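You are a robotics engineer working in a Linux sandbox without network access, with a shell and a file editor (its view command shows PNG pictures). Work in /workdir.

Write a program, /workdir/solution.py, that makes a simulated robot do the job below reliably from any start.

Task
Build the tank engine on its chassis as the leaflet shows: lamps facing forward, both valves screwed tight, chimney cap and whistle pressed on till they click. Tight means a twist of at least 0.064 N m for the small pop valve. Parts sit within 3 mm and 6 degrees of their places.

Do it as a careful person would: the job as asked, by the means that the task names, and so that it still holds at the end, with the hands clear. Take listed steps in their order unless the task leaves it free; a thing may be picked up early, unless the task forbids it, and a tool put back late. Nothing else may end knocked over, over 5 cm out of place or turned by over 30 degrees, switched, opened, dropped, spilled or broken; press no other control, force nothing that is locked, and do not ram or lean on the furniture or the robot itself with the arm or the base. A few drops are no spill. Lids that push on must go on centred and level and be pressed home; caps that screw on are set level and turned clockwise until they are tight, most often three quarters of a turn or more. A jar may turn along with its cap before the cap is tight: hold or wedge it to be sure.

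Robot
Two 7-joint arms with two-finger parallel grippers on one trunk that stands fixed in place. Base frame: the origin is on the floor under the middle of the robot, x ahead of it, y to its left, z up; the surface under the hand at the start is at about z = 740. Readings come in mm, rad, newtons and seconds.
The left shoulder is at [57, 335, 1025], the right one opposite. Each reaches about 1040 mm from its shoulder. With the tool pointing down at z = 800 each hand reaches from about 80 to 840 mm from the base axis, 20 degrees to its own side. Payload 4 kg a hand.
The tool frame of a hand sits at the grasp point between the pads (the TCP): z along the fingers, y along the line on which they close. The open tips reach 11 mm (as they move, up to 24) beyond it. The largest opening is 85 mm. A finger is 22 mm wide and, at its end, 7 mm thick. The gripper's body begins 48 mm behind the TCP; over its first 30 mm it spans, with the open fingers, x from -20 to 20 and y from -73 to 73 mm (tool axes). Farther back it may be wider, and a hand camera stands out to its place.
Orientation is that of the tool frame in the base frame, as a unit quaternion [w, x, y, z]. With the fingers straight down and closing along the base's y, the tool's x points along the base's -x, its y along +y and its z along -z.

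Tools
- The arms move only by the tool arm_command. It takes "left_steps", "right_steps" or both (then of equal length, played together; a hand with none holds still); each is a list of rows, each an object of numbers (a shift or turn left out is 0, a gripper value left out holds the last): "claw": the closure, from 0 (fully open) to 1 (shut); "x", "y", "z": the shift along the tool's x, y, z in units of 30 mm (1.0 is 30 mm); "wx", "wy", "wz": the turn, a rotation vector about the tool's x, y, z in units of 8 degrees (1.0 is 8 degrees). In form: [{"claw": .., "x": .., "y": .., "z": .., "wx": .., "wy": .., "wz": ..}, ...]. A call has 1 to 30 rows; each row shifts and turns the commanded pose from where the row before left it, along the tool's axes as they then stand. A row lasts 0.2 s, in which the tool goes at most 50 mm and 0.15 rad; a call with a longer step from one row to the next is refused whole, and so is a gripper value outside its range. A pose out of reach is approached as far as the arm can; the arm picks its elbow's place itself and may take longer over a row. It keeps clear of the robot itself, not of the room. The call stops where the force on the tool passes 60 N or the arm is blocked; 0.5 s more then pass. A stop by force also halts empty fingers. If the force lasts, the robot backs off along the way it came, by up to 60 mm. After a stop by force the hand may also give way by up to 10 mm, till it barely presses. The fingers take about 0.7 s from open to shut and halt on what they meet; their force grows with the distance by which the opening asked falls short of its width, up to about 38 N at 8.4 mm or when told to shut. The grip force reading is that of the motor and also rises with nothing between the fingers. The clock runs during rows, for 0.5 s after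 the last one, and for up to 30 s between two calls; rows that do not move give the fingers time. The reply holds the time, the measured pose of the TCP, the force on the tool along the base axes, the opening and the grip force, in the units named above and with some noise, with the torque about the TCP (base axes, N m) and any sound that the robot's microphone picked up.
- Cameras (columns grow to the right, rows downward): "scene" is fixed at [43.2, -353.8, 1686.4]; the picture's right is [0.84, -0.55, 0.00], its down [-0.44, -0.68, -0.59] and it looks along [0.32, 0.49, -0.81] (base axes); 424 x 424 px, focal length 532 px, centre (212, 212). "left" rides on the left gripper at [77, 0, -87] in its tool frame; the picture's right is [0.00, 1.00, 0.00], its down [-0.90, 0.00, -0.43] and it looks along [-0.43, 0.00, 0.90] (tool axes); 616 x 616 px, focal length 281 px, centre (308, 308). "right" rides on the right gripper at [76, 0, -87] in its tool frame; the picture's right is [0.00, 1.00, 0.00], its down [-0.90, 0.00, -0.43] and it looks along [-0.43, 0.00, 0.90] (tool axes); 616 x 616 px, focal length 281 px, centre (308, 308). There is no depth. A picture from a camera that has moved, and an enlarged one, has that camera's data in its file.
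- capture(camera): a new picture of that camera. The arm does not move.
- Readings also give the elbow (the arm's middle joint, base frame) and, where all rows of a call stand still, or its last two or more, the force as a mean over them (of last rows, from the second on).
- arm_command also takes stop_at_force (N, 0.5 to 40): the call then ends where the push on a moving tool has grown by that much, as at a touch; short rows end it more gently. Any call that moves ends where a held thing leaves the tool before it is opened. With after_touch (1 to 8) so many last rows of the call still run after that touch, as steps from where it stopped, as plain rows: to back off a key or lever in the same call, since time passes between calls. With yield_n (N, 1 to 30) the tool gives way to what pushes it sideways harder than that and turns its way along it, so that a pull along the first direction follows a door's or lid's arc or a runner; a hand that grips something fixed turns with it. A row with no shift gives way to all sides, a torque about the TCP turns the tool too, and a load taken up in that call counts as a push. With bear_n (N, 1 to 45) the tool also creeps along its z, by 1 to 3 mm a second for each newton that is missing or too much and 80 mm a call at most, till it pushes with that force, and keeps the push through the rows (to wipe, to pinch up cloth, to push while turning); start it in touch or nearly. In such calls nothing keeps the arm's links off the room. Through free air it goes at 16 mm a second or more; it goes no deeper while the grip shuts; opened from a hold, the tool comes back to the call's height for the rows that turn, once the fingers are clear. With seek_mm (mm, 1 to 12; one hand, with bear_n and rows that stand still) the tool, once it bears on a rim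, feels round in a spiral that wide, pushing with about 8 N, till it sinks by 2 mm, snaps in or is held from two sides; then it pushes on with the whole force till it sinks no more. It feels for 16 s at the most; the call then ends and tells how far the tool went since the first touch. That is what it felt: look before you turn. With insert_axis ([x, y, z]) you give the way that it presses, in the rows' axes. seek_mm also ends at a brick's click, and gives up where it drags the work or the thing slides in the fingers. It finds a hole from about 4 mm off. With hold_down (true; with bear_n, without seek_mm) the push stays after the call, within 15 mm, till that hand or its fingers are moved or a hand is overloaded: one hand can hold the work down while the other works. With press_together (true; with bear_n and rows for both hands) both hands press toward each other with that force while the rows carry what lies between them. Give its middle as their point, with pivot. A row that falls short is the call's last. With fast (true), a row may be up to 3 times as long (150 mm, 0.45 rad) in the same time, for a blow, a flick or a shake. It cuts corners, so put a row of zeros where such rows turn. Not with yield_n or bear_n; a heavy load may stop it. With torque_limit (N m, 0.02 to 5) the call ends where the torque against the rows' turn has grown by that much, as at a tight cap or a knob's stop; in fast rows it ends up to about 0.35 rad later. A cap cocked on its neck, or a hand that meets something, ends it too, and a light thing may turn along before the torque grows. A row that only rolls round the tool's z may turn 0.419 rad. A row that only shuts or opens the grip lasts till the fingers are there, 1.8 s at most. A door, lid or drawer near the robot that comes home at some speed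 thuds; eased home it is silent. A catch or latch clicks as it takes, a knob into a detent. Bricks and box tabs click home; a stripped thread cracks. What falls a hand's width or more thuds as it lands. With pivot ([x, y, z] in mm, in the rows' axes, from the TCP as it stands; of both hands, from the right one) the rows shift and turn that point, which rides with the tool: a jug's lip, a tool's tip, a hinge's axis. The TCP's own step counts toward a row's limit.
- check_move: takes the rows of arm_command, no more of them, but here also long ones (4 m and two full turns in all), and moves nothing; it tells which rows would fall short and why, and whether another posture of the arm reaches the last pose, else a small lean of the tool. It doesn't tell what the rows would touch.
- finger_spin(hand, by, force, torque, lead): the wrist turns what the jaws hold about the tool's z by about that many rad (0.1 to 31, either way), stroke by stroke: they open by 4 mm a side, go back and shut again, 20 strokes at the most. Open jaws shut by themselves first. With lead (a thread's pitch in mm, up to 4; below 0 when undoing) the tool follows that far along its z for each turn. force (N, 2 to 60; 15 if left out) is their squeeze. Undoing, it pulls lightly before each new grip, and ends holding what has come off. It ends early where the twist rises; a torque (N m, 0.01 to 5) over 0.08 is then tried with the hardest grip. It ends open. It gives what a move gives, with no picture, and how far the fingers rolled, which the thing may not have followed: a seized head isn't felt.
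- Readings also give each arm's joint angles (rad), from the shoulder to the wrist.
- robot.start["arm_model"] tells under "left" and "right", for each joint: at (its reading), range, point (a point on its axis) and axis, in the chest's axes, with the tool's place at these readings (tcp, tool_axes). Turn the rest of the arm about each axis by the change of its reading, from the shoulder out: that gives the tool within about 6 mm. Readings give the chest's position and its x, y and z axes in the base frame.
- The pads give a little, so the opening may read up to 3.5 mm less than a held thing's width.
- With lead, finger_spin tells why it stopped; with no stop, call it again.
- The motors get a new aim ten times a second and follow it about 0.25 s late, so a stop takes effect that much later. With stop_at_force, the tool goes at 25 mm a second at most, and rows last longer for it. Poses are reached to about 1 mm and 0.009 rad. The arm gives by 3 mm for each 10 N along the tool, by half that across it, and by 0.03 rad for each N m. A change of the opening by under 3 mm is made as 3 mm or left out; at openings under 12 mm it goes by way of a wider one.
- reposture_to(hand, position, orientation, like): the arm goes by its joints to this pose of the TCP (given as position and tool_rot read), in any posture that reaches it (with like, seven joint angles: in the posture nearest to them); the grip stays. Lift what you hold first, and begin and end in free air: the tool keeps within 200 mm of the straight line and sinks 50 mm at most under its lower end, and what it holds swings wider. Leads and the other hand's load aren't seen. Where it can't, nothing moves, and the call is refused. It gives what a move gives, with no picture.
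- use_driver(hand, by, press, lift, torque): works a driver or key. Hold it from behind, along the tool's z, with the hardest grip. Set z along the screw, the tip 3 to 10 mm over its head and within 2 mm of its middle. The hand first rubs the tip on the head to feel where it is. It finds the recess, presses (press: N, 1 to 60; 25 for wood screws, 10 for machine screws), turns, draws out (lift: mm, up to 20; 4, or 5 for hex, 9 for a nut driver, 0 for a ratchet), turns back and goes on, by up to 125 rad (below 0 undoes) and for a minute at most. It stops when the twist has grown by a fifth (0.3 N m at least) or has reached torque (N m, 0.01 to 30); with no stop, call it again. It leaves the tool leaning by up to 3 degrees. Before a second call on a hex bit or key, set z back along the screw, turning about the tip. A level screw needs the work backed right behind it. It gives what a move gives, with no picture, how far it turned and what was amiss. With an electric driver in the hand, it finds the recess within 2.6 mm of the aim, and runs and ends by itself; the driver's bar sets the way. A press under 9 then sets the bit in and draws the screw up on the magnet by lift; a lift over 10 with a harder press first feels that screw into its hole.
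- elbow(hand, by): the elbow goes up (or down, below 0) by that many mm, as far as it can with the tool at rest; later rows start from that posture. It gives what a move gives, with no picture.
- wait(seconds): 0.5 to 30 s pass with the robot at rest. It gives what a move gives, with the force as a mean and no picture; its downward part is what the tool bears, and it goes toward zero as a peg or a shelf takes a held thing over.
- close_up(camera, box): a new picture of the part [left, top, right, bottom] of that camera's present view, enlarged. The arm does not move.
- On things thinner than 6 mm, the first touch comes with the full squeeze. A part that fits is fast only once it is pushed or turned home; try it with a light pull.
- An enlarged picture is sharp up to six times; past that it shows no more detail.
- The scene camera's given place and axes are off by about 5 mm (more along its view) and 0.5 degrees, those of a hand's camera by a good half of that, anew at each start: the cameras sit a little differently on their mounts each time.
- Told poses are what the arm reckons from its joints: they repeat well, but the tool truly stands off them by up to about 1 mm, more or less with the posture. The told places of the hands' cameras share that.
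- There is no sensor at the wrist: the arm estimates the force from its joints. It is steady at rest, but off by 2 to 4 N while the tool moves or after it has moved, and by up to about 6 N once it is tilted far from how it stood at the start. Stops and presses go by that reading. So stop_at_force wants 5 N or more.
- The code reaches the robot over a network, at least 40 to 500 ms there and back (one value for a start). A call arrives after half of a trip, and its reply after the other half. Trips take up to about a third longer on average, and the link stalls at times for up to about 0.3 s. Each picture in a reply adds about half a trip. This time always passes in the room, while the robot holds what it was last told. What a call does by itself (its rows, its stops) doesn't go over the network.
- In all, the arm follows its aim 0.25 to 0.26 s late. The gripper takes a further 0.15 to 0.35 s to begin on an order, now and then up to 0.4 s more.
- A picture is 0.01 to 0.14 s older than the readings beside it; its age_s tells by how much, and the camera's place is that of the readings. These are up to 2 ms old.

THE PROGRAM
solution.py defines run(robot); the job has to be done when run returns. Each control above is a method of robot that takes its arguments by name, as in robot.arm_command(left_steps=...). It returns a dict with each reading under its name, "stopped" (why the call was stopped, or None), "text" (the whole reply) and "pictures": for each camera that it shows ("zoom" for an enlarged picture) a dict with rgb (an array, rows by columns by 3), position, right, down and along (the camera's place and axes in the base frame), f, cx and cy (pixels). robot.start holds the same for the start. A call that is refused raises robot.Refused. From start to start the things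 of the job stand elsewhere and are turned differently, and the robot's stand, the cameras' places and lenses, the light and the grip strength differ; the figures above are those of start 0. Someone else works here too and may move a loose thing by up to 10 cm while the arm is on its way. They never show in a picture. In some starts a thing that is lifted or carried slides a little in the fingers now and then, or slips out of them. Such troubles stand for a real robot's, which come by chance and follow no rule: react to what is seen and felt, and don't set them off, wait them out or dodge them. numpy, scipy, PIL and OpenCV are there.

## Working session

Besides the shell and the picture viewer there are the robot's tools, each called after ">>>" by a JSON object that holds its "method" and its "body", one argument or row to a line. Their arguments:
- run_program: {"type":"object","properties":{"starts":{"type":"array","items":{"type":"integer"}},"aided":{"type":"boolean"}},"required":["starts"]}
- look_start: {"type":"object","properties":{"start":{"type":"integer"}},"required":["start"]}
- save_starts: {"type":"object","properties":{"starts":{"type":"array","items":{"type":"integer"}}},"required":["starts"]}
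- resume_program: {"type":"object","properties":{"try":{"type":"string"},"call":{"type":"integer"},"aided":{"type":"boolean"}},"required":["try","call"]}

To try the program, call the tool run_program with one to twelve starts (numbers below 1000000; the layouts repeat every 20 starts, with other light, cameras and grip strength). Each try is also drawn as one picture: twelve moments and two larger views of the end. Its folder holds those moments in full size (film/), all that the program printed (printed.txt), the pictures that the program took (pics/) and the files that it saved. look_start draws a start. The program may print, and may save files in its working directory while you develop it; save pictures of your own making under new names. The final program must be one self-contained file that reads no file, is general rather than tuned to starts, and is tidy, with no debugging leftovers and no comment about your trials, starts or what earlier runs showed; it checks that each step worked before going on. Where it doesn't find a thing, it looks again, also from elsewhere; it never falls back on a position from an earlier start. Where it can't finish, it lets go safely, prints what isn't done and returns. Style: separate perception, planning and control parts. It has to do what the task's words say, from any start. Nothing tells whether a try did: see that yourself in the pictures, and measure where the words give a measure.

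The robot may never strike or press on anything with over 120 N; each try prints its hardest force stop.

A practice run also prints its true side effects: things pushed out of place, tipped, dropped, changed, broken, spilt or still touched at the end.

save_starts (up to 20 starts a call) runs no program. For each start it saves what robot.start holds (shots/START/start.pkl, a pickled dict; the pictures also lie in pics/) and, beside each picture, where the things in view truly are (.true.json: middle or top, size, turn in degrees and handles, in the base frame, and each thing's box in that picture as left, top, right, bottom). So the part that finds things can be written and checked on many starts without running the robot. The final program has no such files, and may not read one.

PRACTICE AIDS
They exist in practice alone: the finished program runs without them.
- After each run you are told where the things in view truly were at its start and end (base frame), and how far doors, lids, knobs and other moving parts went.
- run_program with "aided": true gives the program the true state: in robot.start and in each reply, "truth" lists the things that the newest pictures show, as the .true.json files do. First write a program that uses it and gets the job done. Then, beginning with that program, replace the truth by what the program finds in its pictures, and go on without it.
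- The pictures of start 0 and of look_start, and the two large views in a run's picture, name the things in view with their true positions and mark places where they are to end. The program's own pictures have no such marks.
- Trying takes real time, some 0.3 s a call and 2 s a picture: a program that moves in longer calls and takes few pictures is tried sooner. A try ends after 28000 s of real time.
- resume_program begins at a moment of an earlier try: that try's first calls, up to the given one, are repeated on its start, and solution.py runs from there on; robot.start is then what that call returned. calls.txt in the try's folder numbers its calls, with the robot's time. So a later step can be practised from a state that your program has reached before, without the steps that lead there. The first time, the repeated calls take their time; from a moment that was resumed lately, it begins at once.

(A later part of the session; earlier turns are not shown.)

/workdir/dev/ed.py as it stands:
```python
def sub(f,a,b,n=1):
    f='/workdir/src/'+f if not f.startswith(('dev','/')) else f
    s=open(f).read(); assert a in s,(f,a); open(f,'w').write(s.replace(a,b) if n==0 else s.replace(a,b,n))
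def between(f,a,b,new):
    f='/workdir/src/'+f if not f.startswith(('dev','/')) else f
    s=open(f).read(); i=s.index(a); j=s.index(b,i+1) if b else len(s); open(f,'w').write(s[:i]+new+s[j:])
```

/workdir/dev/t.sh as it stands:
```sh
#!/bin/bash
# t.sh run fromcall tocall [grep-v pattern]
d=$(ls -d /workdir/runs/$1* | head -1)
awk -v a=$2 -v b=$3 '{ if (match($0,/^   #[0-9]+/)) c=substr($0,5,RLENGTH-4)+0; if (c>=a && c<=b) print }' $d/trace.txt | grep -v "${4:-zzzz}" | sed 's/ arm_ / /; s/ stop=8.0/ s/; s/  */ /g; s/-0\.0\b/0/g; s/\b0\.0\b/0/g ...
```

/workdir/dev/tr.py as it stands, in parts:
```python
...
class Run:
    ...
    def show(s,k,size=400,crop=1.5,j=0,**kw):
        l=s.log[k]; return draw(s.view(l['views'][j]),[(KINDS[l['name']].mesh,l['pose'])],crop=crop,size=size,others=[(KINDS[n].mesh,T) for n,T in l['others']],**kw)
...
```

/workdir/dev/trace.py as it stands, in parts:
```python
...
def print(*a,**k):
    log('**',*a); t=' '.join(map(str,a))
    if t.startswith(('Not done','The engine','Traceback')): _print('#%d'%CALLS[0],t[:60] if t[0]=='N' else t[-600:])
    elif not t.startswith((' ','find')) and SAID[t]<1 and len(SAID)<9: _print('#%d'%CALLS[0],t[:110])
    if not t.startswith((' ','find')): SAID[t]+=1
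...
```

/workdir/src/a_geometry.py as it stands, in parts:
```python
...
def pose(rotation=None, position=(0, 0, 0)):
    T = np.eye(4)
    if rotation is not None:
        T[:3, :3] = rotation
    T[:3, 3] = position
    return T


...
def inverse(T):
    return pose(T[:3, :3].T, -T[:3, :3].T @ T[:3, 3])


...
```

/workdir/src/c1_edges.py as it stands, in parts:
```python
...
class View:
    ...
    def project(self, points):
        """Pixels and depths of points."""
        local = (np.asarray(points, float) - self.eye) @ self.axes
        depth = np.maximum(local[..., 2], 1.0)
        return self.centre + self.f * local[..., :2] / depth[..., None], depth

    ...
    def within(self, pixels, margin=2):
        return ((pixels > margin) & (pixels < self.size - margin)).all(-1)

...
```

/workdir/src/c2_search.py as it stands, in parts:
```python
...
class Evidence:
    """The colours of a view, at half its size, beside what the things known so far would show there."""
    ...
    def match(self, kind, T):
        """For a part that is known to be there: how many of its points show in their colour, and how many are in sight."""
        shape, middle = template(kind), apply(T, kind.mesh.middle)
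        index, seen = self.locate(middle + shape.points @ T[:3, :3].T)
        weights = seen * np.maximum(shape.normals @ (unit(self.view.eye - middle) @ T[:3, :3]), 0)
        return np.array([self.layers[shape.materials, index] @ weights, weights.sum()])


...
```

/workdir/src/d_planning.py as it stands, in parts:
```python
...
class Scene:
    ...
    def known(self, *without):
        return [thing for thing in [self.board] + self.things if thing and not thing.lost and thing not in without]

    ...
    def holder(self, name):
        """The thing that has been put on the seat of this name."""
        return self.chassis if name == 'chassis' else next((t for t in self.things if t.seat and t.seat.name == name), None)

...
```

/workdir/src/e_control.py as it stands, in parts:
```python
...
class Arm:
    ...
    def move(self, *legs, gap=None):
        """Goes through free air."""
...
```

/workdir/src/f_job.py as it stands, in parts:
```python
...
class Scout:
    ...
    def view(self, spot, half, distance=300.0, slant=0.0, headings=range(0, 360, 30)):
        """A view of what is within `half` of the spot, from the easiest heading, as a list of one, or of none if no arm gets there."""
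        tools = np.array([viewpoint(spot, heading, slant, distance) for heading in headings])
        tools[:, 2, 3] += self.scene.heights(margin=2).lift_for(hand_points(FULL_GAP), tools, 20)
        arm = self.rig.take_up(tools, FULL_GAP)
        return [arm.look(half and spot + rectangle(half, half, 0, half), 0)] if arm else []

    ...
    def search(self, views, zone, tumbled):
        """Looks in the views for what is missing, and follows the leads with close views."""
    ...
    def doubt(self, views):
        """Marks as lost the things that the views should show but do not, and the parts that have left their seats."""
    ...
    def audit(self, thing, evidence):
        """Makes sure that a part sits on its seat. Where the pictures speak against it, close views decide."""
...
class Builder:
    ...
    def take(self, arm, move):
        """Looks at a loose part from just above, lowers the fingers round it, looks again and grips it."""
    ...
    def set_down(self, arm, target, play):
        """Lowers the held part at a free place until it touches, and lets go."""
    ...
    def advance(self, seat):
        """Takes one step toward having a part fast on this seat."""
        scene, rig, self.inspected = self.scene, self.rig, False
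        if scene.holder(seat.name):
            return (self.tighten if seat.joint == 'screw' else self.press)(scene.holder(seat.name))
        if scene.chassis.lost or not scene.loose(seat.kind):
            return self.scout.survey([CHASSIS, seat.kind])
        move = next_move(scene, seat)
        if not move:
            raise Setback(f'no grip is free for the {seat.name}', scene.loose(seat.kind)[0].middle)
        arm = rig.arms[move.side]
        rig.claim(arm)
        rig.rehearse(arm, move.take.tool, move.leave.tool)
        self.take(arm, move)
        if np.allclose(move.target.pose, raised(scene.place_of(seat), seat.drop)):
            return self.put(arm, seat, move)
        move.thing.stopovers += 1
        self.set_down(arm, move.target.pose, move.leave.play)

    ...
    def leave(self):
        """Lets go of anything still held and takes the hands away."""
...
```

View /workdir/view/a.png

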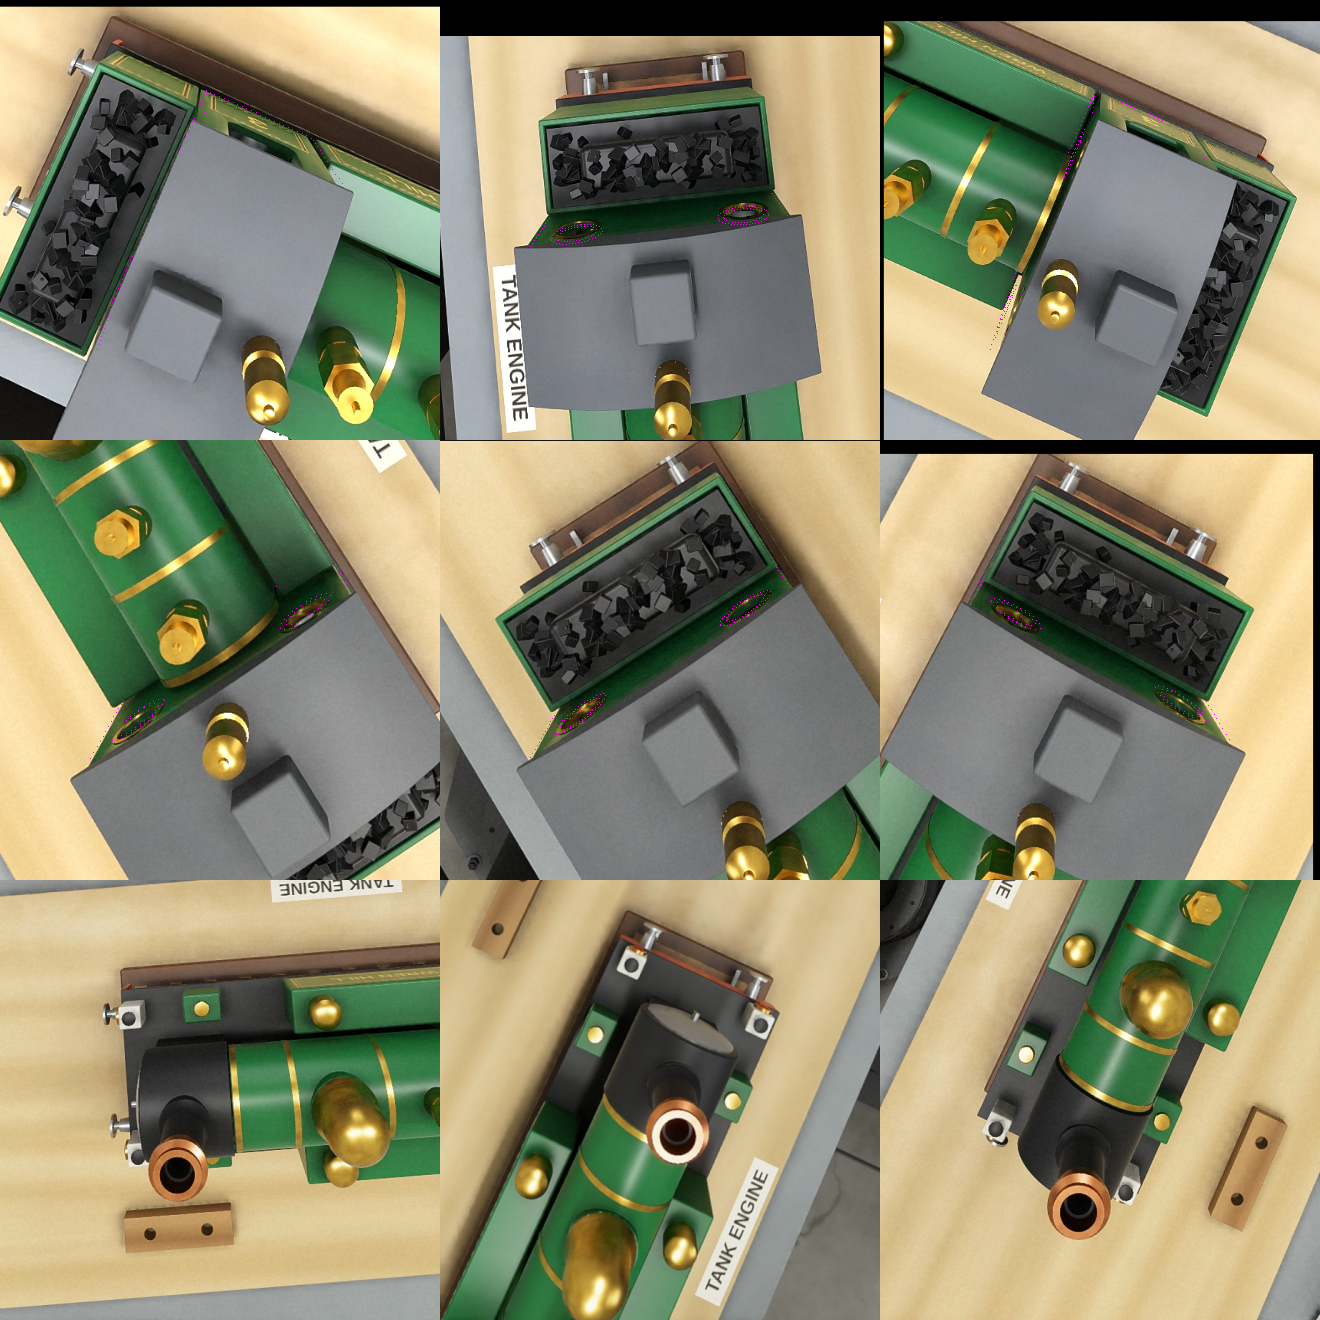

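```bash
cd /workdir; cat > /tmp/e4.py <<'E'
exec(open('/workdir/dev/ed.py').read())
between('f_job.py','    def doubt(self, views):','            elif inside and thing.kind','''    def doubt(self, views):
        """Marks as lost the things that the views should show but do not, and the parts that have left their seats.

        A part that sits right vouches for the one under it, which it may hide.
        """
        scene = self.scene
        evidence = [Evidence(view, scene.known()) for view in views]
        for thing in sorted(scene.known(scene.board), key=lambda thing: -thing.pose[2, 3]):
            inside = [item for item in evidence if item.view.within(item.view.project(thing.middle)[0], 15)]
            if thing.seat:
                if not scene.seated_on(thing):
                    self.audit(thing, inside)
''')
between('d_planning.py','    def lose(self, thing):','    def holder(','''    def seated_on(self, thing):
        return [other for other in self.things if other.seat and self.holder(other.seat.on) is thing]

    def lose(self, thing):
        """Notes that a thing is not where it was thought to be, and with it whatever was put on it."""
        for other in self.seated_on(thing) if thing is not self.chassis else ():
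            self.lose(other)
        thing.lost, thing.fallen, thing.seat, thing.fast = True, thing.fallen or bool(thing.seat), None, False

    def shift(self, thing, T):
        """Gives a thing a new pose; what is seated on it goes along."""
        change, thing.pose = T @ inverse(thing.pose), T
        for other in self.seated_on(thing):
            self.shift(other, change @ other.pose)

''')
E
python /tmp/e4.py; cat > /tmp/t9.py <<'E'
import re,glob,collections
S=collections.defaultdict(list);P=collections.defaultdict(list)
for f in glob.glob('/workdir/runs/02[5-7]_*/trace.txt'):
    L=open(f).read().split('\n')
    for i,l in enumerate(L):
        m=re.search(r'seen_place (.*?) \[(\d+)\] .* sup (\S+) n(\d+)',l)
        if m and 'fitted' in L[i-1] and int(m[4])>80: S[m[1]].append((float(m[3]),f.split('/')[3][2:]))
        m=re.match(r'  pres (\w+) (.*) (\S+)$',l)
        if m: P[m[1],m[2]].append(float(m[3]))
for k,v in S.items(): print(k,len(v),sorted(v)[:4])
for k,v in sorted(P.items()): print(k,len(v),sorted(v)[:9])
E
python /tmp/t9.py; dev/t.sh 027_start30 255 335 "check_move\|  fine\|fitted" | head -70
```

```text
chassis 155 [(0.48, '7_start39'), (0.49, '7_start38'), (0.51, '7_start35'), (0.52, '6_start11')]
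boiler 51 [(0.58, '6_start8'), (0.59, '7_start37'), (0.6, '6_start6'), (0.6, '7_start30')]
side tank 40 [(0.3, '6_start6'), (0.63, '5_start3'), (0.64, '7_start36'), (0.65, '5_start2')]
smokebox 18 [(0.56, '7_start39'), (0.6, '5_start5'), (0.61, '5_start3'), (0.61, '6_start12')]
chimney 18 [(0.48, '7_start35'), (0.51, '6_start9'), (0.57, '6_start12'), (0.6, '5_start5')]
bunker 13 [(0.45, '7_start20'), (0.54, '7_start35'), (0.64, '6_start12'), (0.65, '6_start7')]
cab 14 [(0.51, '6_start9'), (0.52, '7_start38'), (0.55, '6_start13'), (0.55, '7_start39')]
roof 22 [(0.06, '7_start30'), (0.08, '7_start30'), (0.7, '6_start12'), (0.7, '6_start12')]
('astray', 'boiler') 64 [0.74, 0.77, 0.78, 0.84, 0.84, 0.87, 0.9, 0.92, 0.92]
('astray', 'bunker') 44 [0.81, 0.87, 0.9, 0.91, 0.92, 0.97, 0.98, 0.98, 1.0]
('astray', 'cab') 41 [0.47, 0.51, 0.52, 0.56, 0.59, 0.61, 0.66, 0.71, 0.72]
('astray', 'chimney') 37 [0.83, 0.86, 0.86, 0.87, 0.92, 0.93, 0.94, 0.94, 0.96]
('astray', 'chimney cap') 55 [0.66, 0.7, 0.73, 0.74, 0.86, 0.87, 0.92, 0.92, 0.96]
('astray', 'coal') 42 [0.83, 0.95, 0.97, 1.0, 1.0, 1.03, 1.04, 1.06, 1.08]
('astray', 'dome cover') 44 [0.78, 0.85, 0.9, 0.95, 0.96, 0.96, 0.97, 0.98, 1.06]
('astray', 'filler lid') 89 [0.69, 0.74, 0.76, 0.79, 0.79, 0.81, 0.83, 0.84, 0.88]
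('astray', 'lamp') 73 [0.66, 0.7, 0.73, 0.74, 0.74, 0.78, 0.78, 0.83, 0.87]
('astray', 'roof') 38 [0.89, 0.94, 1.01, 1.02, 1.02, 1.04, 1.05, 1.06, 1.06]
('astray', 'sandbox') 72 [0.78, 0.8, 0.82, 0.83, 0.85, 0.86, 0.86, 0.94, 0.95]
('astray', 'side tank') 133 [0.93, 0.93, 0.93, 0.94, 0.94, 0.96, 0.99, 0.99, 1.0]
('astray', 'smokebox') 49 [0.87, 0.91, 0.92, 0.94, 0.94, 0.95, 0.97, 0.97, 0.97]
('astray', 'valve') 106 [0.68, 0.78, 0.8, 0.82, 0.82, 0.82, 0.83, 0.88, 0.88]
('astray', 'whistle') 53 [0.81, 0.81, 0.83, 0.87, 0.88, 0.88, 0.9, 0.92, 0.92]
('doubt', 'cab') 2 [0.59, 0.61]
('doubt', 'chassis') 3 [0.69, 0.73, 0.75]
('doubt', 'chimney cap') 1 [0.74]
('doubt', 'rack') 1 [0.73]
('doubt', 'whistle') 3 [0.25, 0.31, 0.61]
 #255 r n21 t530 [284.1 207.8 864.6] F [1 -1 1] q[0.8 1.0 -0.9 1.2 0.8 1.3 1.5] g 24.6 0.1 
 #256 r n6 s t532 [284.1 207.1 837.0] F [1 0 0] q g 24.6 0.1 
 read valve [272.7 204.8 756.1] yaw -57 tilt 90 s0.90 g0.93 m1.37 
 fit[66] confirm valve [56] at [272.7 204.8 756.1] d [0 0 0] [0 0 0] sup 0.87 n617 
 #258 r n1 t534 [284.1 207.3 837.4] F [1 0 0] q g 24.6 0 
 #259 r n12 s t537 [284.4 207.1 790.4] F [2 -1 -0] q g 24.6 0.2 
 #260 r n3 s t538 [284.1 207.0 781.9] F [1 0 1] q g 24.6 0 
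 #261 r n2 s t539 [284.8 207.6 776.1] F [1 -1 1] q g 24.6 0.2 
 fit[67] confirm valve [57] at [272.5 204.9 756.1] d [0 0 0] [0 0 0.1] sup 0.90 n632 
 #263 r n1 t542 [284.6 207.8 776.4] F [1 -0 2] q g 16.0 32.6 
 #264 check ['row 8, 9, 10, 11, 12, 13, 14, 15, 16, 17, 18, 19, 20, 21, 22 (row 8: joint 6 at its end (1 is at the shoulder); short by 8.0 mm and 0.105 rad; no clear posture reaches the last
 #266 r n7 t545 [284.5 208.1 921.1] F [2 -1 -0] q[0.8 0.9 -1.0 1.1 0.7 1.4 1.6] g 16.0 32.9 
 #267 repo r n0 like=[0.5 0.8 -1.2 1.3 0.5 1.4 1.6] t548 [277.3 148.5 1008.3] F [1 1 2] q[0.5 0.8 -1.1 1.3 0.5 1.4 1.6] g 16.0 32.9 
 #268 repo r n0 like=[0.2 0.6 -1.4 1.4 0.4 1.4 1.6] t549 [245.9 85.4 1077.3] F [1 0 -0] q[0.2 0.6 -1.3 1.4 0.4 1.4 1.6] g 16.0 32.8 
 #269 repo r n0 like=[-0.3 0.4 -0.7 1.5 0.2 1.4 1.6] t552 [452.0 -227.5 1035.4] F [1 0 1] q[-0.2 0.4 -0.7 1.5 0.2 1.4 1.6] g 16.0 32.7 
 #270 repo r n0 like=[-0.7 0.1 0 1.6 0 1.4 1.6] t555 [335.4 -555.7 1077.8] F [-0 1 0] q[-0.7 0.1 0 1.6 0 1.4 1.6] g 16.0 32.4 
 #271 check ['row 15, 16, 17, 18, 19, 20, 21, 22 (row 15: joint 6 at its end (1 is at the shoulder); short by 4.0 mm and 0.017 rad; no clear posture reaches the last pose from here)']
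** front valve: the right arm cannot get there
 #273 r n30 t562 [284.6 207.3 863.0] F [-0 0 -0] q[0.8 0.9 -0.7 1.2 0.6 1.2 1.6] g 16.0 32.4 
 #274 r n4 s t564 [284.6 207.2 848.3] F [1 -1 -0] q g 16.0 32.8 
 #276 r n1 t565 [284.7 207.3 848.8] F [1 -1 -0] q g 16.0 32.4 
 #277 r n14 s t569 [285.1 206.7 793.5] F [1 -1 2] q g 16.0 33.2 
 #278 r n2 s t570 [284.9 206.8 785.9] F [1 0 1] q g 16.0 32.5 
 #279 r n2 s t571 [283.8 206.5 780.2] F [0 1 1] q g 16.0 33.4 
 #280 r n5 s t573 [284.7 206.7 776.5] F [0 0 1] q g 16.0 32.7 row 5: TOUCH 
 #281 r n1 t575 [284.7 206.7 776.4] F [1 1 1] q g 24.6 0 
 #282 r n4 t577 [284.3 206.8 850.8] F [0 1 -0] q g 24.6 0 
== [8] front valve call 282
 plan valve right cost 29 w 16.2 take[14 p4.0 yaw 4 lean 0] leave[2 p4.0 yaw 135 lean 0] tip [2.2 3.9 8.4] to [502 142 756] 15.3s
 #286 r n3 t595 [281.1 206.9 850.8] F [0 0 0] q g 24.6 0 
 #287 r n6 s t597 [280.8 207.4 820.8] F [1 0 1] q g 24.6 0 
 read valve [272.7 204.7 756.1] yaw -57 tilt 90 s0.90 g0.91 m1.36 
 fit[69] confirm valve [59] at [272.7 204.7 756.1] d [0 0 0] [0 0 0] sup 0.86 n628 
 #289 r n1 t599 [280.9 207.3 820.5] F [1 -1 1] q g 24.6 0 
 #290 r n8 s t601 [282.0 207.0 789.5] F [2 1 1] q g 24.6 0 
 #291 r n2 s t603 [281.2 207.0 781.5] F [2 0 1] q g 24.6 0 
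 #292 r n2 s t604 [281.2 207.6 776.5] F [3 2 -0] q g 24.6 0.2 
 fit[70] confirm valve [60] at [272.7 204.7 756.1] d [0 0 0] [0 0 0.1] sup 0.90 n640 
 #294 r n1 t606 [281.3 207.5 776.7] F [2 1 0] q g 16.0 37.9 
 #295 check ['row 8, 9, 10, 11, 12, 13, 14, 15, 16, 17, 18, 19, 20, 21, 22 (row 8: joint 6 at its end (1 is at the shoulder); short by 9.0 mm and 0.105 rad; no clear posture reaches the last
 #297 r n7 t609 [280.8 206.5 920.8] F [1 0 0] q[0.8 0.9 -0.8 1.2 0.6 1.3 1.7] g 16.0 37.5 
 #298 repo r n0 like=[0.6 0.8 -0.8 1.2 0.2 0.8 1.7] t613 [364.7 308.4 1009.0] F [1 -2 -1] q[0.6 0.8 -0.8 1.2 0.2 0.8 1.6] g 16.0 38.4 
 #299 repo r n0 like=[0.3 0.7 -0.8 1.2 -0.1 0.3 1.7] t615 [563.8 299.6 1170.8] F [2 -1 -0] q[0.3 0.7 -0.8 1.2 -0.1 0.3 1.6] g 16.0 38.1 
 #300 repo r n0 like=[-0.2 0.4 -0.4 1.4 -0.1 0.8 1.7] t618 [658.3 -207.4 1069.1] F [1 -0 -0] q[-0.2 0.4 -0.4 1.4 -0.1 0.8 1.7] g 16.0 37.4 
 #301 repo r n0 like=[-0.7 0.1 0 1.6 0 1.4 1.7] t620 [335.3 -555.7 1077.0] F [3 1 -1] q[-0.7 0.1 0 1.6 0 1.4 1.7] g 14.0 30.0 
 #302 check ['row 15, 16, 17, 18, 19, 20, 21, 22 (row 15: joint 6 at its end (1 is at the shoulder); short by 4.0 mm and 0.017 rad; no clear posture reaches the last pose from here)']
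** front valve: the right arm cannot get there
 #304 r n30 t628 [280.8 206.9 862.5] F [2 0 1] q[0.8 0.9 -0.7 1.2 0.6 1.2 1.6] g 14.0 30.3 
 #305 r n4 s t630 [280.3 207.0 847.6] F [0 -0 -0] q g 14.0 30.4 
 #307 r n1 t632 [280.6 206.8 847.6] F [1 -0 -0] q g 14.0 30.1 
 #308 r n15 s t636 [280.8 205.6 788.4] F [1 1 -0] q g 14.0 30.8 
 #309 r n2 s t637 [280.6 206.6 782.3] F [1 1 0] q g 14.0 30.8 
 #310 r n2 s t638 [281.4 206.0 776.5] F [0 -1 1] q g 14.0 30.2 
 #311 r n5 s t640 [281.3 207.4 773.5] F [2 0 -0] q g 14.0 30.2 row 5: TOUCH 
 #312 r n1 t642 [281.2 207.4 773.5] F [2 1 -1] q g 25.0 0.1 
 #313 r n3 t643 [281.2 206.8 818.9] F [2 -1 0] q g 25.0 0.1 
== [9] front valve call 313
 plan valve right cost 22 w 16.2 take[11 p4.0 yaw 3 lean 0] leave[7 p4.0 yaw 135 lean 0] tip [3.0 5.2 8.4] to [502 142 756] 12.6s
 #317 r n3 t658 [281.3 206.8 862.6] F [0 -1 0] q g 25.0 0 
 #318 r n2 t660 [281.9 207.6 850.6] F [1 0 1] q g 25.0 0.1 
 #319 r n7 s t662 [281.6 207.8 819.8] F [2 -1 0] q g 25.0 0 
 read valve [304.6 209.7 755.9] yaw -115 tilt 90 s0.27 g0.65 m0.60 FLIP from m0.42
** front valve: the valve is not where it was
 #322 r n23 t668 [336.9 -553.8 1077.3] F [1 -0 -1] q[-0.7 0.1 0 1.6 0 1.4 1.7] g 25.0 0.1 
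 #324 l n16 t673 [354.9 353.9 965.8] F [-0 0 1] q[-1.0 0.4 -0.8 1.9 0 1.2 2.2] g 85.0 0.1 
 #327 l n9 t676 [352.9 654.8 1080.2] F [-1 1 0] q[-1.2 0.3 -0.5 1.4 0.2 1.5 2.0] g 85.0 0 
 #329 r n16 t681 [223.4 59.7 964.3] F [1 -2 -0] q[-1.0 -0.3 -1.9 2.1 -0.6 0.7 0.6] g 85.0 0.1 
 #332 r n7 t684 [334.4 52.6 965.3] F [-0 -0 -1] q[-1.9 -0.4 -2.3 1.8 -0.8 1.1 1.7] g 85.0 0.1 
 fit[80] measure side tank [64, 65] at [321.2 98.8 823.5] d [-2.2 -0.9 1.4] [-0.6 2.5 -0.2] sup 0.58 n606 
 pres astray side tank 1.04
```

```bash
cd /workdir; cat > /tmp/e5.py <<'E'
exec(open('/workdir/dev/ed.py').read())
sub('f_job.py','''        self.take(arm, move)
        if np.allclose''','''        stopover = move.leave.tool @ inverse(move.take.tool) @ move.thing.pose
        self.take(arm, move)
        if np.allclose''')
sub('f_job.py','self.set_down(arm, move.target.pose, move.leave.play)','self.set_down(arm, stopover, move.leave.play)')
E
python /tmp/e5.py; G='check_move\|  fine\|fitted\|measure\|astray\|seen_place\|^   #[0-9]* arm_ . n[0-9] '; dev/t.sh 027_start30 438 490 "$G" | head -40; echo; dev/t.sh 027_start35 408 425 "$G" | head -20; echo;  dev/t.sh 027_start36 518 575 "$G" | head -50
```

```text
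 #441 l n12 t984 [371.1 312.4 864.6] F [-1 -1 1] q[-0.4 0.4 -0.6 2.2 0.3 0.7 1.1] g 26.5 0 
 read filler lid [370.5 307.2 749.0] yaw -178 tilt 0 s0.80 g0.89 m1.24 
 fit[126] confirm filler lid [85] at [370.5 307.1 749.1] d [0 -0.1 0.1] [0.1 0 0] sup 0.76 n440 
 read filler lid [370.5 307.1 749.0] yaw -178 tilt 0 s0.00 g0.00 m0.00 
** right filler lid: the filler lid is not where it was
 #456 r n22 t1006 [313.5 157.2 965.5] F [1 -1 0] q[1.0 0.4 -0.1 1.7 0 0.7 0.2] g 84.6 0.1 
 #459 r n18 t1012 [335.5 -552.6 1078.4] F [2 0 2] q[0 0.1 0.8 1.7 -0.1 1.4 0.3] g 84.6 0 
 read filler lid [370.7 306.7 749.5] yaw 52 tilt 0 s0.56 g0.89 m1.01 
find[4] views [87, 89] of 1 NOT [] leads [] 4s
== [15] right filler lid call 462
 plan filler lid left cost 45 w 18.0 take[28 p4.0 yaw 82 lean 0] leave[8 p4.0 yaw 165 lean 0] tip [4.6 2.7 3.0] to [323 55 868] 3.3s
 read filler lid [370.5 307.0 749.0] yaw 52 tilt 0 s0.82 g0.97 m1.31 
 fit[129] confirm filler lid [90] at [370.5 306.9 749.1] d [0 -0.1 0.1] [0 0 0] sup 0.79 n438 
 read filler lid [370.5 306.9 749.0] yaw 52 tilt 0 s0.00 g0.00 m0.00 
** right filler lid: the filler lid is not where it was
 #481 r n18 t1053 [376.9 146.9 965.1] F [2 0 0] q[0.8 0.5 0 1.5 -0.4 0.9 1.0] g 84.6 0.2 
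 #484 r n18 t1058 [334.6 -553.8 1076.8] F [1 2 1] q[0 0.1 0.8 1.7 -0.1 1.4 1.1] g 84.6 0 
 read filler lid [371.1 307.1 749.9] yaw 52 tilt 0 s0.55 g0.90 m1.00 
find[5] views [92, 94] of 1 NOT [] leads [] 4s
== [16] right filler lid call 487
 plan filler lid left cost 43 w 18.0 take[26 p4.0 yaw -98 lean 0] leave[8 p4.0 yaw 15 lean 0] tip [4.6 2.7 3.0] to [323 55 868] 2.8s

== [13] chimney cap call 409
 plan chimney cap left cost 11 w 25.0 take[9 p4.0 yaw 19 lean 28] leave[0 p4.0 yaw 120 lean 0] tip [0 0 5.0] to [414 74 934] 0.6s
 #411 r n16 t932 [336.8 -557.5 1077.4] F [1 1 3] q[-0.2 0.1 0.5 1.6 -0.1 1.4 0.5] g 27.5 0 
 #412 check ['row 8 (row 8: joint 4 at its end (1 is at the shoulder); short by 61.0 mm and 0.349 rad; another posture of the arm reaches the last pose)']
** chimney cap: the left arm cannot take the planned grip
== [14] chimney cap call 412
 plan chimney cap left cost 12 w 25.0 take[9 p4.0 yaw -11 lean 28] leave[0 p4.0 yaw 120 lean 0] tip [0 0 5.0] to [414 74 934] 0.3s
 #413 check ['row 8, 9, 10, 12 (row 8: joint 4 at its end (1 is at the shoulder); short by 65.0 mm and 0.401 rad; another posture of the arm reaches the last pose)']
** chimney cap: the left arm cannot take the planned grip
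== [15] chimney cap call 413
 plan chimney cap left cost 12 w 25.0 take[7 p4.0 yaw 154 lean 28] leave[0 p4.0 yaw 120 lean 0] tip [-2.3 1.3 5.0] to [414 74 934] 0.4s
 #414 check ['row 8, 9, 11 (row 8: joint 4 at its end (1 is at the shoulder); short by 61.0 mm and 0.157 rad; another posture of the arm reaches the last pose)']
** chimney cap: the left arm cannot take the planned grip
== [16] chimney cap call 414
 plan chimney cap right cost 13 w 25.0 take[7 p4.0 yaw 32 lean 18] leave[4 p4.0 yaw -105 lean 15] tip [0.7 0.4 5.0] to [414 74 934] 0.4s
 #418 r n30 t943 [268.9 -6.9 815.2] F [-0 -1 3] q[0.9 0.6 -0.4 2.0 0.8 0.8 1.8] g 32.8 0.1 
 read chimney cap [276.3 -8.8 745.2] yaw -176 tilt 28 s0.81 g0.98 m1.30 
 fit[117] confirm chimney cap [86] at [276.2 -8.8 745.2] d [0 0 0] [0 0 0] sup 0.86 n337 
 fit[118] confirm chimney cap [87] at [275.7 -8.8 745.3] d [0 0 0] [0.1 0 0.1] sup 0.87 n348 

 #520 l n10 t972 [352.5 654.6 1079.3] F [-1 -2 1] q[-0.3 0.4 0.9 1.4 -0.3 1.5 -1.5] g 30.4 0 
 #524 r n18 t977 [337.0 113.3 818.5] F [0 -2 -0] q[0.7 0.8 -0.4 1.5 0.3 0.9 -0.4] g 20.5 0 
 read whistle [321.0 99.5 747.3] yaw 47 tilt 63 s0.49 g0.70 m0.85 
 fit[145] confirm whistle [103] at [321.1 99.6 747.6] d [0.1 0.1 0.4] [0 -0.1 0.1] sup 0.43 n376 
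 read whistle [322.2 100.2 747.4] yaw 48 tilt 61 s0.48 g0.64 m0.80 
 fit[146] confirm whistle [104] at [322.7 100.9 746.8] d [0.6 0.7 -0.7] [2.2 -2.1 -0.2] sup 0.50 n392 
** whistle: the whistle has moved
 #532 r n21 t990 [335.4 -555.2 1077.1] F [-1 0 1] q[-0.4 0.1 0.3 1.6 0 1.4 -0.3] g 20.5 0.1 
 #534 l n30 t997 [343.5 286.8 970.8] F [-1 -1 -1] q[-0.2 0.1 0.1 2.1 -0.4 1.1 1.9] g 85.1 0 
 #538 l n17 t1004 [185.6 37.0 966.2] F [1 -2 0] q[-0.7 -0.7 -1.6 2.0 -0.3 1.1 -1.2] g 85.1 0.1 
 #540 repo l n0 like=[-0.9 -0.5 -1.1 1.9 -0.2 1.0 -1.2] t1007 [371.4 188.5 1074.4] F [1 -2 0] q[-0.9 -0.5 -1.1 1.9 -0.2 1.0 -1.3] g 85.1 0.1 
 #541 repo l n0 like=[-1.2 -0.3 -0.7 1.9 -0.1 1.0 -1.2] t1010 [394.2 468.4 1123.9] F [1 -2 0] q[-1.2 -0.3 -0.7 1.9 -0.1 1.0 -1.3] g 85.1 0.1 
 #542 repo l n0 like=[-1.0 0 -0.3 1.6 -0.1 1.2 -1.2] t1011 [380.6 565.1 1125.0] F [-2 -2 1] q[-1.0 0 -0.4 1.6 -0.1 1.2 -1.3] g 85.1 0.1 
 #543 repo l n0 like=[-0.8 0.3 0 1.4 0 1.4 -1.2] t1013 [352.2 654.7 1080.3] F [0 -3 1] q[-0.8 0.3 0 1.4 0 1.5 -1.2] g 85.1 0.1 
 #545 l n30 t1020 [462.1 242.7 990.0] F [-1 -1 -0] q[-0.3 0.7 -0.9 1.4 0.4 1.6 1.3] g 85.1 0 
 fit[155] doubt whistle [105, 106, 107] at [322.8 101.2 748.1] d [0 0.3 1.3] [0.2 -0.6 -0.1] sup 0.25 n412 
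 pres doubt whistle 0.61
find[3] views [105, 107] of 0 NOT [] leads [] 1s
== [19] whistle call 547
 plan whistle right cost 37 w 12.6 take[2 p4.0 yaw -134 lean 4] leave[16 p4.0 yaw -75 lean 60] tip [5.1 0 20.9] to [467 323 935] 0.7s
 #549 l n14 t1031 [351.8 654.0 1078.8] F [-1 -2 0] q[-1.5 0.5 -1.0 1.4 0.4 1.5 1.8] g 85.1 0.1 
 #553 r n18 t1036 [335.8 114.4 821.0] F [-1 0 0] q[0.8 0.8 -0.4 1.6 0.3 0.8 -0.4] g 20.5 0.2 
 read whistle [321.8 100.3 748.7] yaw 48 tilt 62 s0.52 g0.71 m0.87 
 fit[158] confirm whistle [108] at [321.8 100.3 749.0] d [0 0 0.3] [-0.2 0.3 -0.1] sup 0.46 n368 
 read whistle [322.3 100.8 748.3] yaw 48 tilt 61 s0.49 g0.65 m0.81 
 fit[159] confirm whistle [109] at [322.2 100.8 748.9] d [-0.1 0 0.6] [-0.8 0.9 -0.1] sup 0.50 n388 
** whistle: the fingers did not close on the whistle
 #564 r n10 t1051 [169.7 140.3 965.8] F [1 -1 -1] q[1.6 0.5 0 1.5 0.4 1.2 -1.9] g 85.1 0.1 
 #570 r n17 t1058 [469.5 26.7 964.2] F [-2 1 -0] q[0.1 0.9 -1.0 1.1 0.3 1.5 1.7] g 85.1 0 
 fit[164] doubt whistle [110, 111, 112] at [322.5 101.4 750.0] d [0.3 0.6 1.2] [-0.9 0.4 0.6] sup 0.17 n409 
 pres doubt whistle 0.31
 read whistle [328.2 118.3 745.8] yaw -140 tilt 90 s0.53 g0.71 m0.89 
find[4] views [110, 112] of 1 NOT [] leads [] 5s
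== [20] whistle call 571
 plan whistle right cost 91 w 12.6 take[24 p2.5 yaw 53 lean 1] leave[27 p4.0 yaw -150 lean 90] tip [2.9 0.8 29.0] to [467 323 935] 2.8s
 #575 r n14 t1072 [310.1 96.4 833.7] F [-2 1 0] q[0.5 1.0 -1.1 1.6 0.9 1.2 2.3] g 17.6 0.1 
```

```bash
cd /workdir; G='check_move\|  fine\|fitted\|measure\|astray\|seen_place\|^   #[0-9]* arm_ . n[0-9] '; dev/t.sh 027_start34 570 600 "$G" | head -40; cat > /tmp/t8.py <<'E'
exec(open('/workdir/dev/tr.py').read())
r=Run('027_start36'); a=[r.show(k,330,2.2) for k in (145,146,158,159)]
r=Run('027_start30'); b=[r.show(126,330,4),cv2.resize(r.view(86).rgb,(330,330))]
r=Run('027_start34'); ks=[k for k,l in enumerate(r.log) if l['name']=='cab' and l['by']=='confirm'][2:4]; b+=[r.show(k,330,1.3) for k in ks]
cv2.imwrite('/workdir/view/a.png',np.vstack([np.hstack(a),np.hstack(b)])[...,::-1])
E
python /tmp/t8.py
```

```text
 #571 l n20 t1272 [662.5 393.5 948.9] F [-1 0 -1] q[-0.3 0.8 -0.4 1.0 0.3 1.4 1.4] g 46.0 0 row 7: the held thing left the tool 
** cab: the cab slipped out of the fingers
 read cab [672.0 403.9 748.7] yaw -2 tilt 0 s0.61 g0.85 m1.04 
find[4] views [108, 109] of 1 NOT [] leads [] 4s
== [21] cab call 578
 plan cab left cost 17 w 56.0 take[2 p4.0 yaw -92 lean 0] leave[1 p4.0 yaw 180 lean 0] tip [0 -20.7 78.0] to [517 293 866] 0.4s
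 #582 l n10 t1292 [671.1 383.7 891.0] F [-1 -1 -1] q[0.2 0.9 0.6 1.1 -0.4 1.3 -1.2] g 64.0 0 
 read cab [671.2 404.1 836.5] yaw 135 tilt 180 s0.86 g0.35 m1.03 FLIP from m0.97
 fit[166] confirm cab [110] at [671.1 404.1 836.3] d [0 0 -0.3] [-0.1 0 0] sup 0.86 n405 
** cab: the cab lies otherwise than it seemed
== [22] cab call 583
 plan cab left cost 31 w 56.0 take[15 p4.0 yaw -92 lean 60] leave[11 p4.0 yaw 135 lean 30] tip [0 -9.2 2.4] to [538 514 803] 3.0s
 read cab [671.0 404.4 749.0] yaw -2 tilt 0 s0.90 g0.18 m0.99 FLIP from m0.92
 fit[167] confirm cab [111] at [671.0 404.4 749.0] d [-0.1 0.1 0] [0 0 0] sup 0.85 n295 
** cab: the cab lies otherwise than it seemed
== [23] cab call 588
 plan cab left cost 17 w 56.0 take[2 p4.0 yaw -92 lean 0] leave[1 p4.0 yaw 180 lean 0] tip [0 -20.7 78.0] to [517 293 866] 0.4s
 read cab [671.3 403.8 748.7] yaw -2 tilt 0 s0.88 g0.45 m1.10 
 fit[168] confirm cab [112] at [671.3 403.8 748.6] d [0 -0.1 -0.1] [0 0 0] sup 0.81 n417 
 fit[169] confirm cab [113] at [671.2 403.8 748.4] d [0.1 -0.1 -0.1] [0 0 0] sup 0.79 n415 
```

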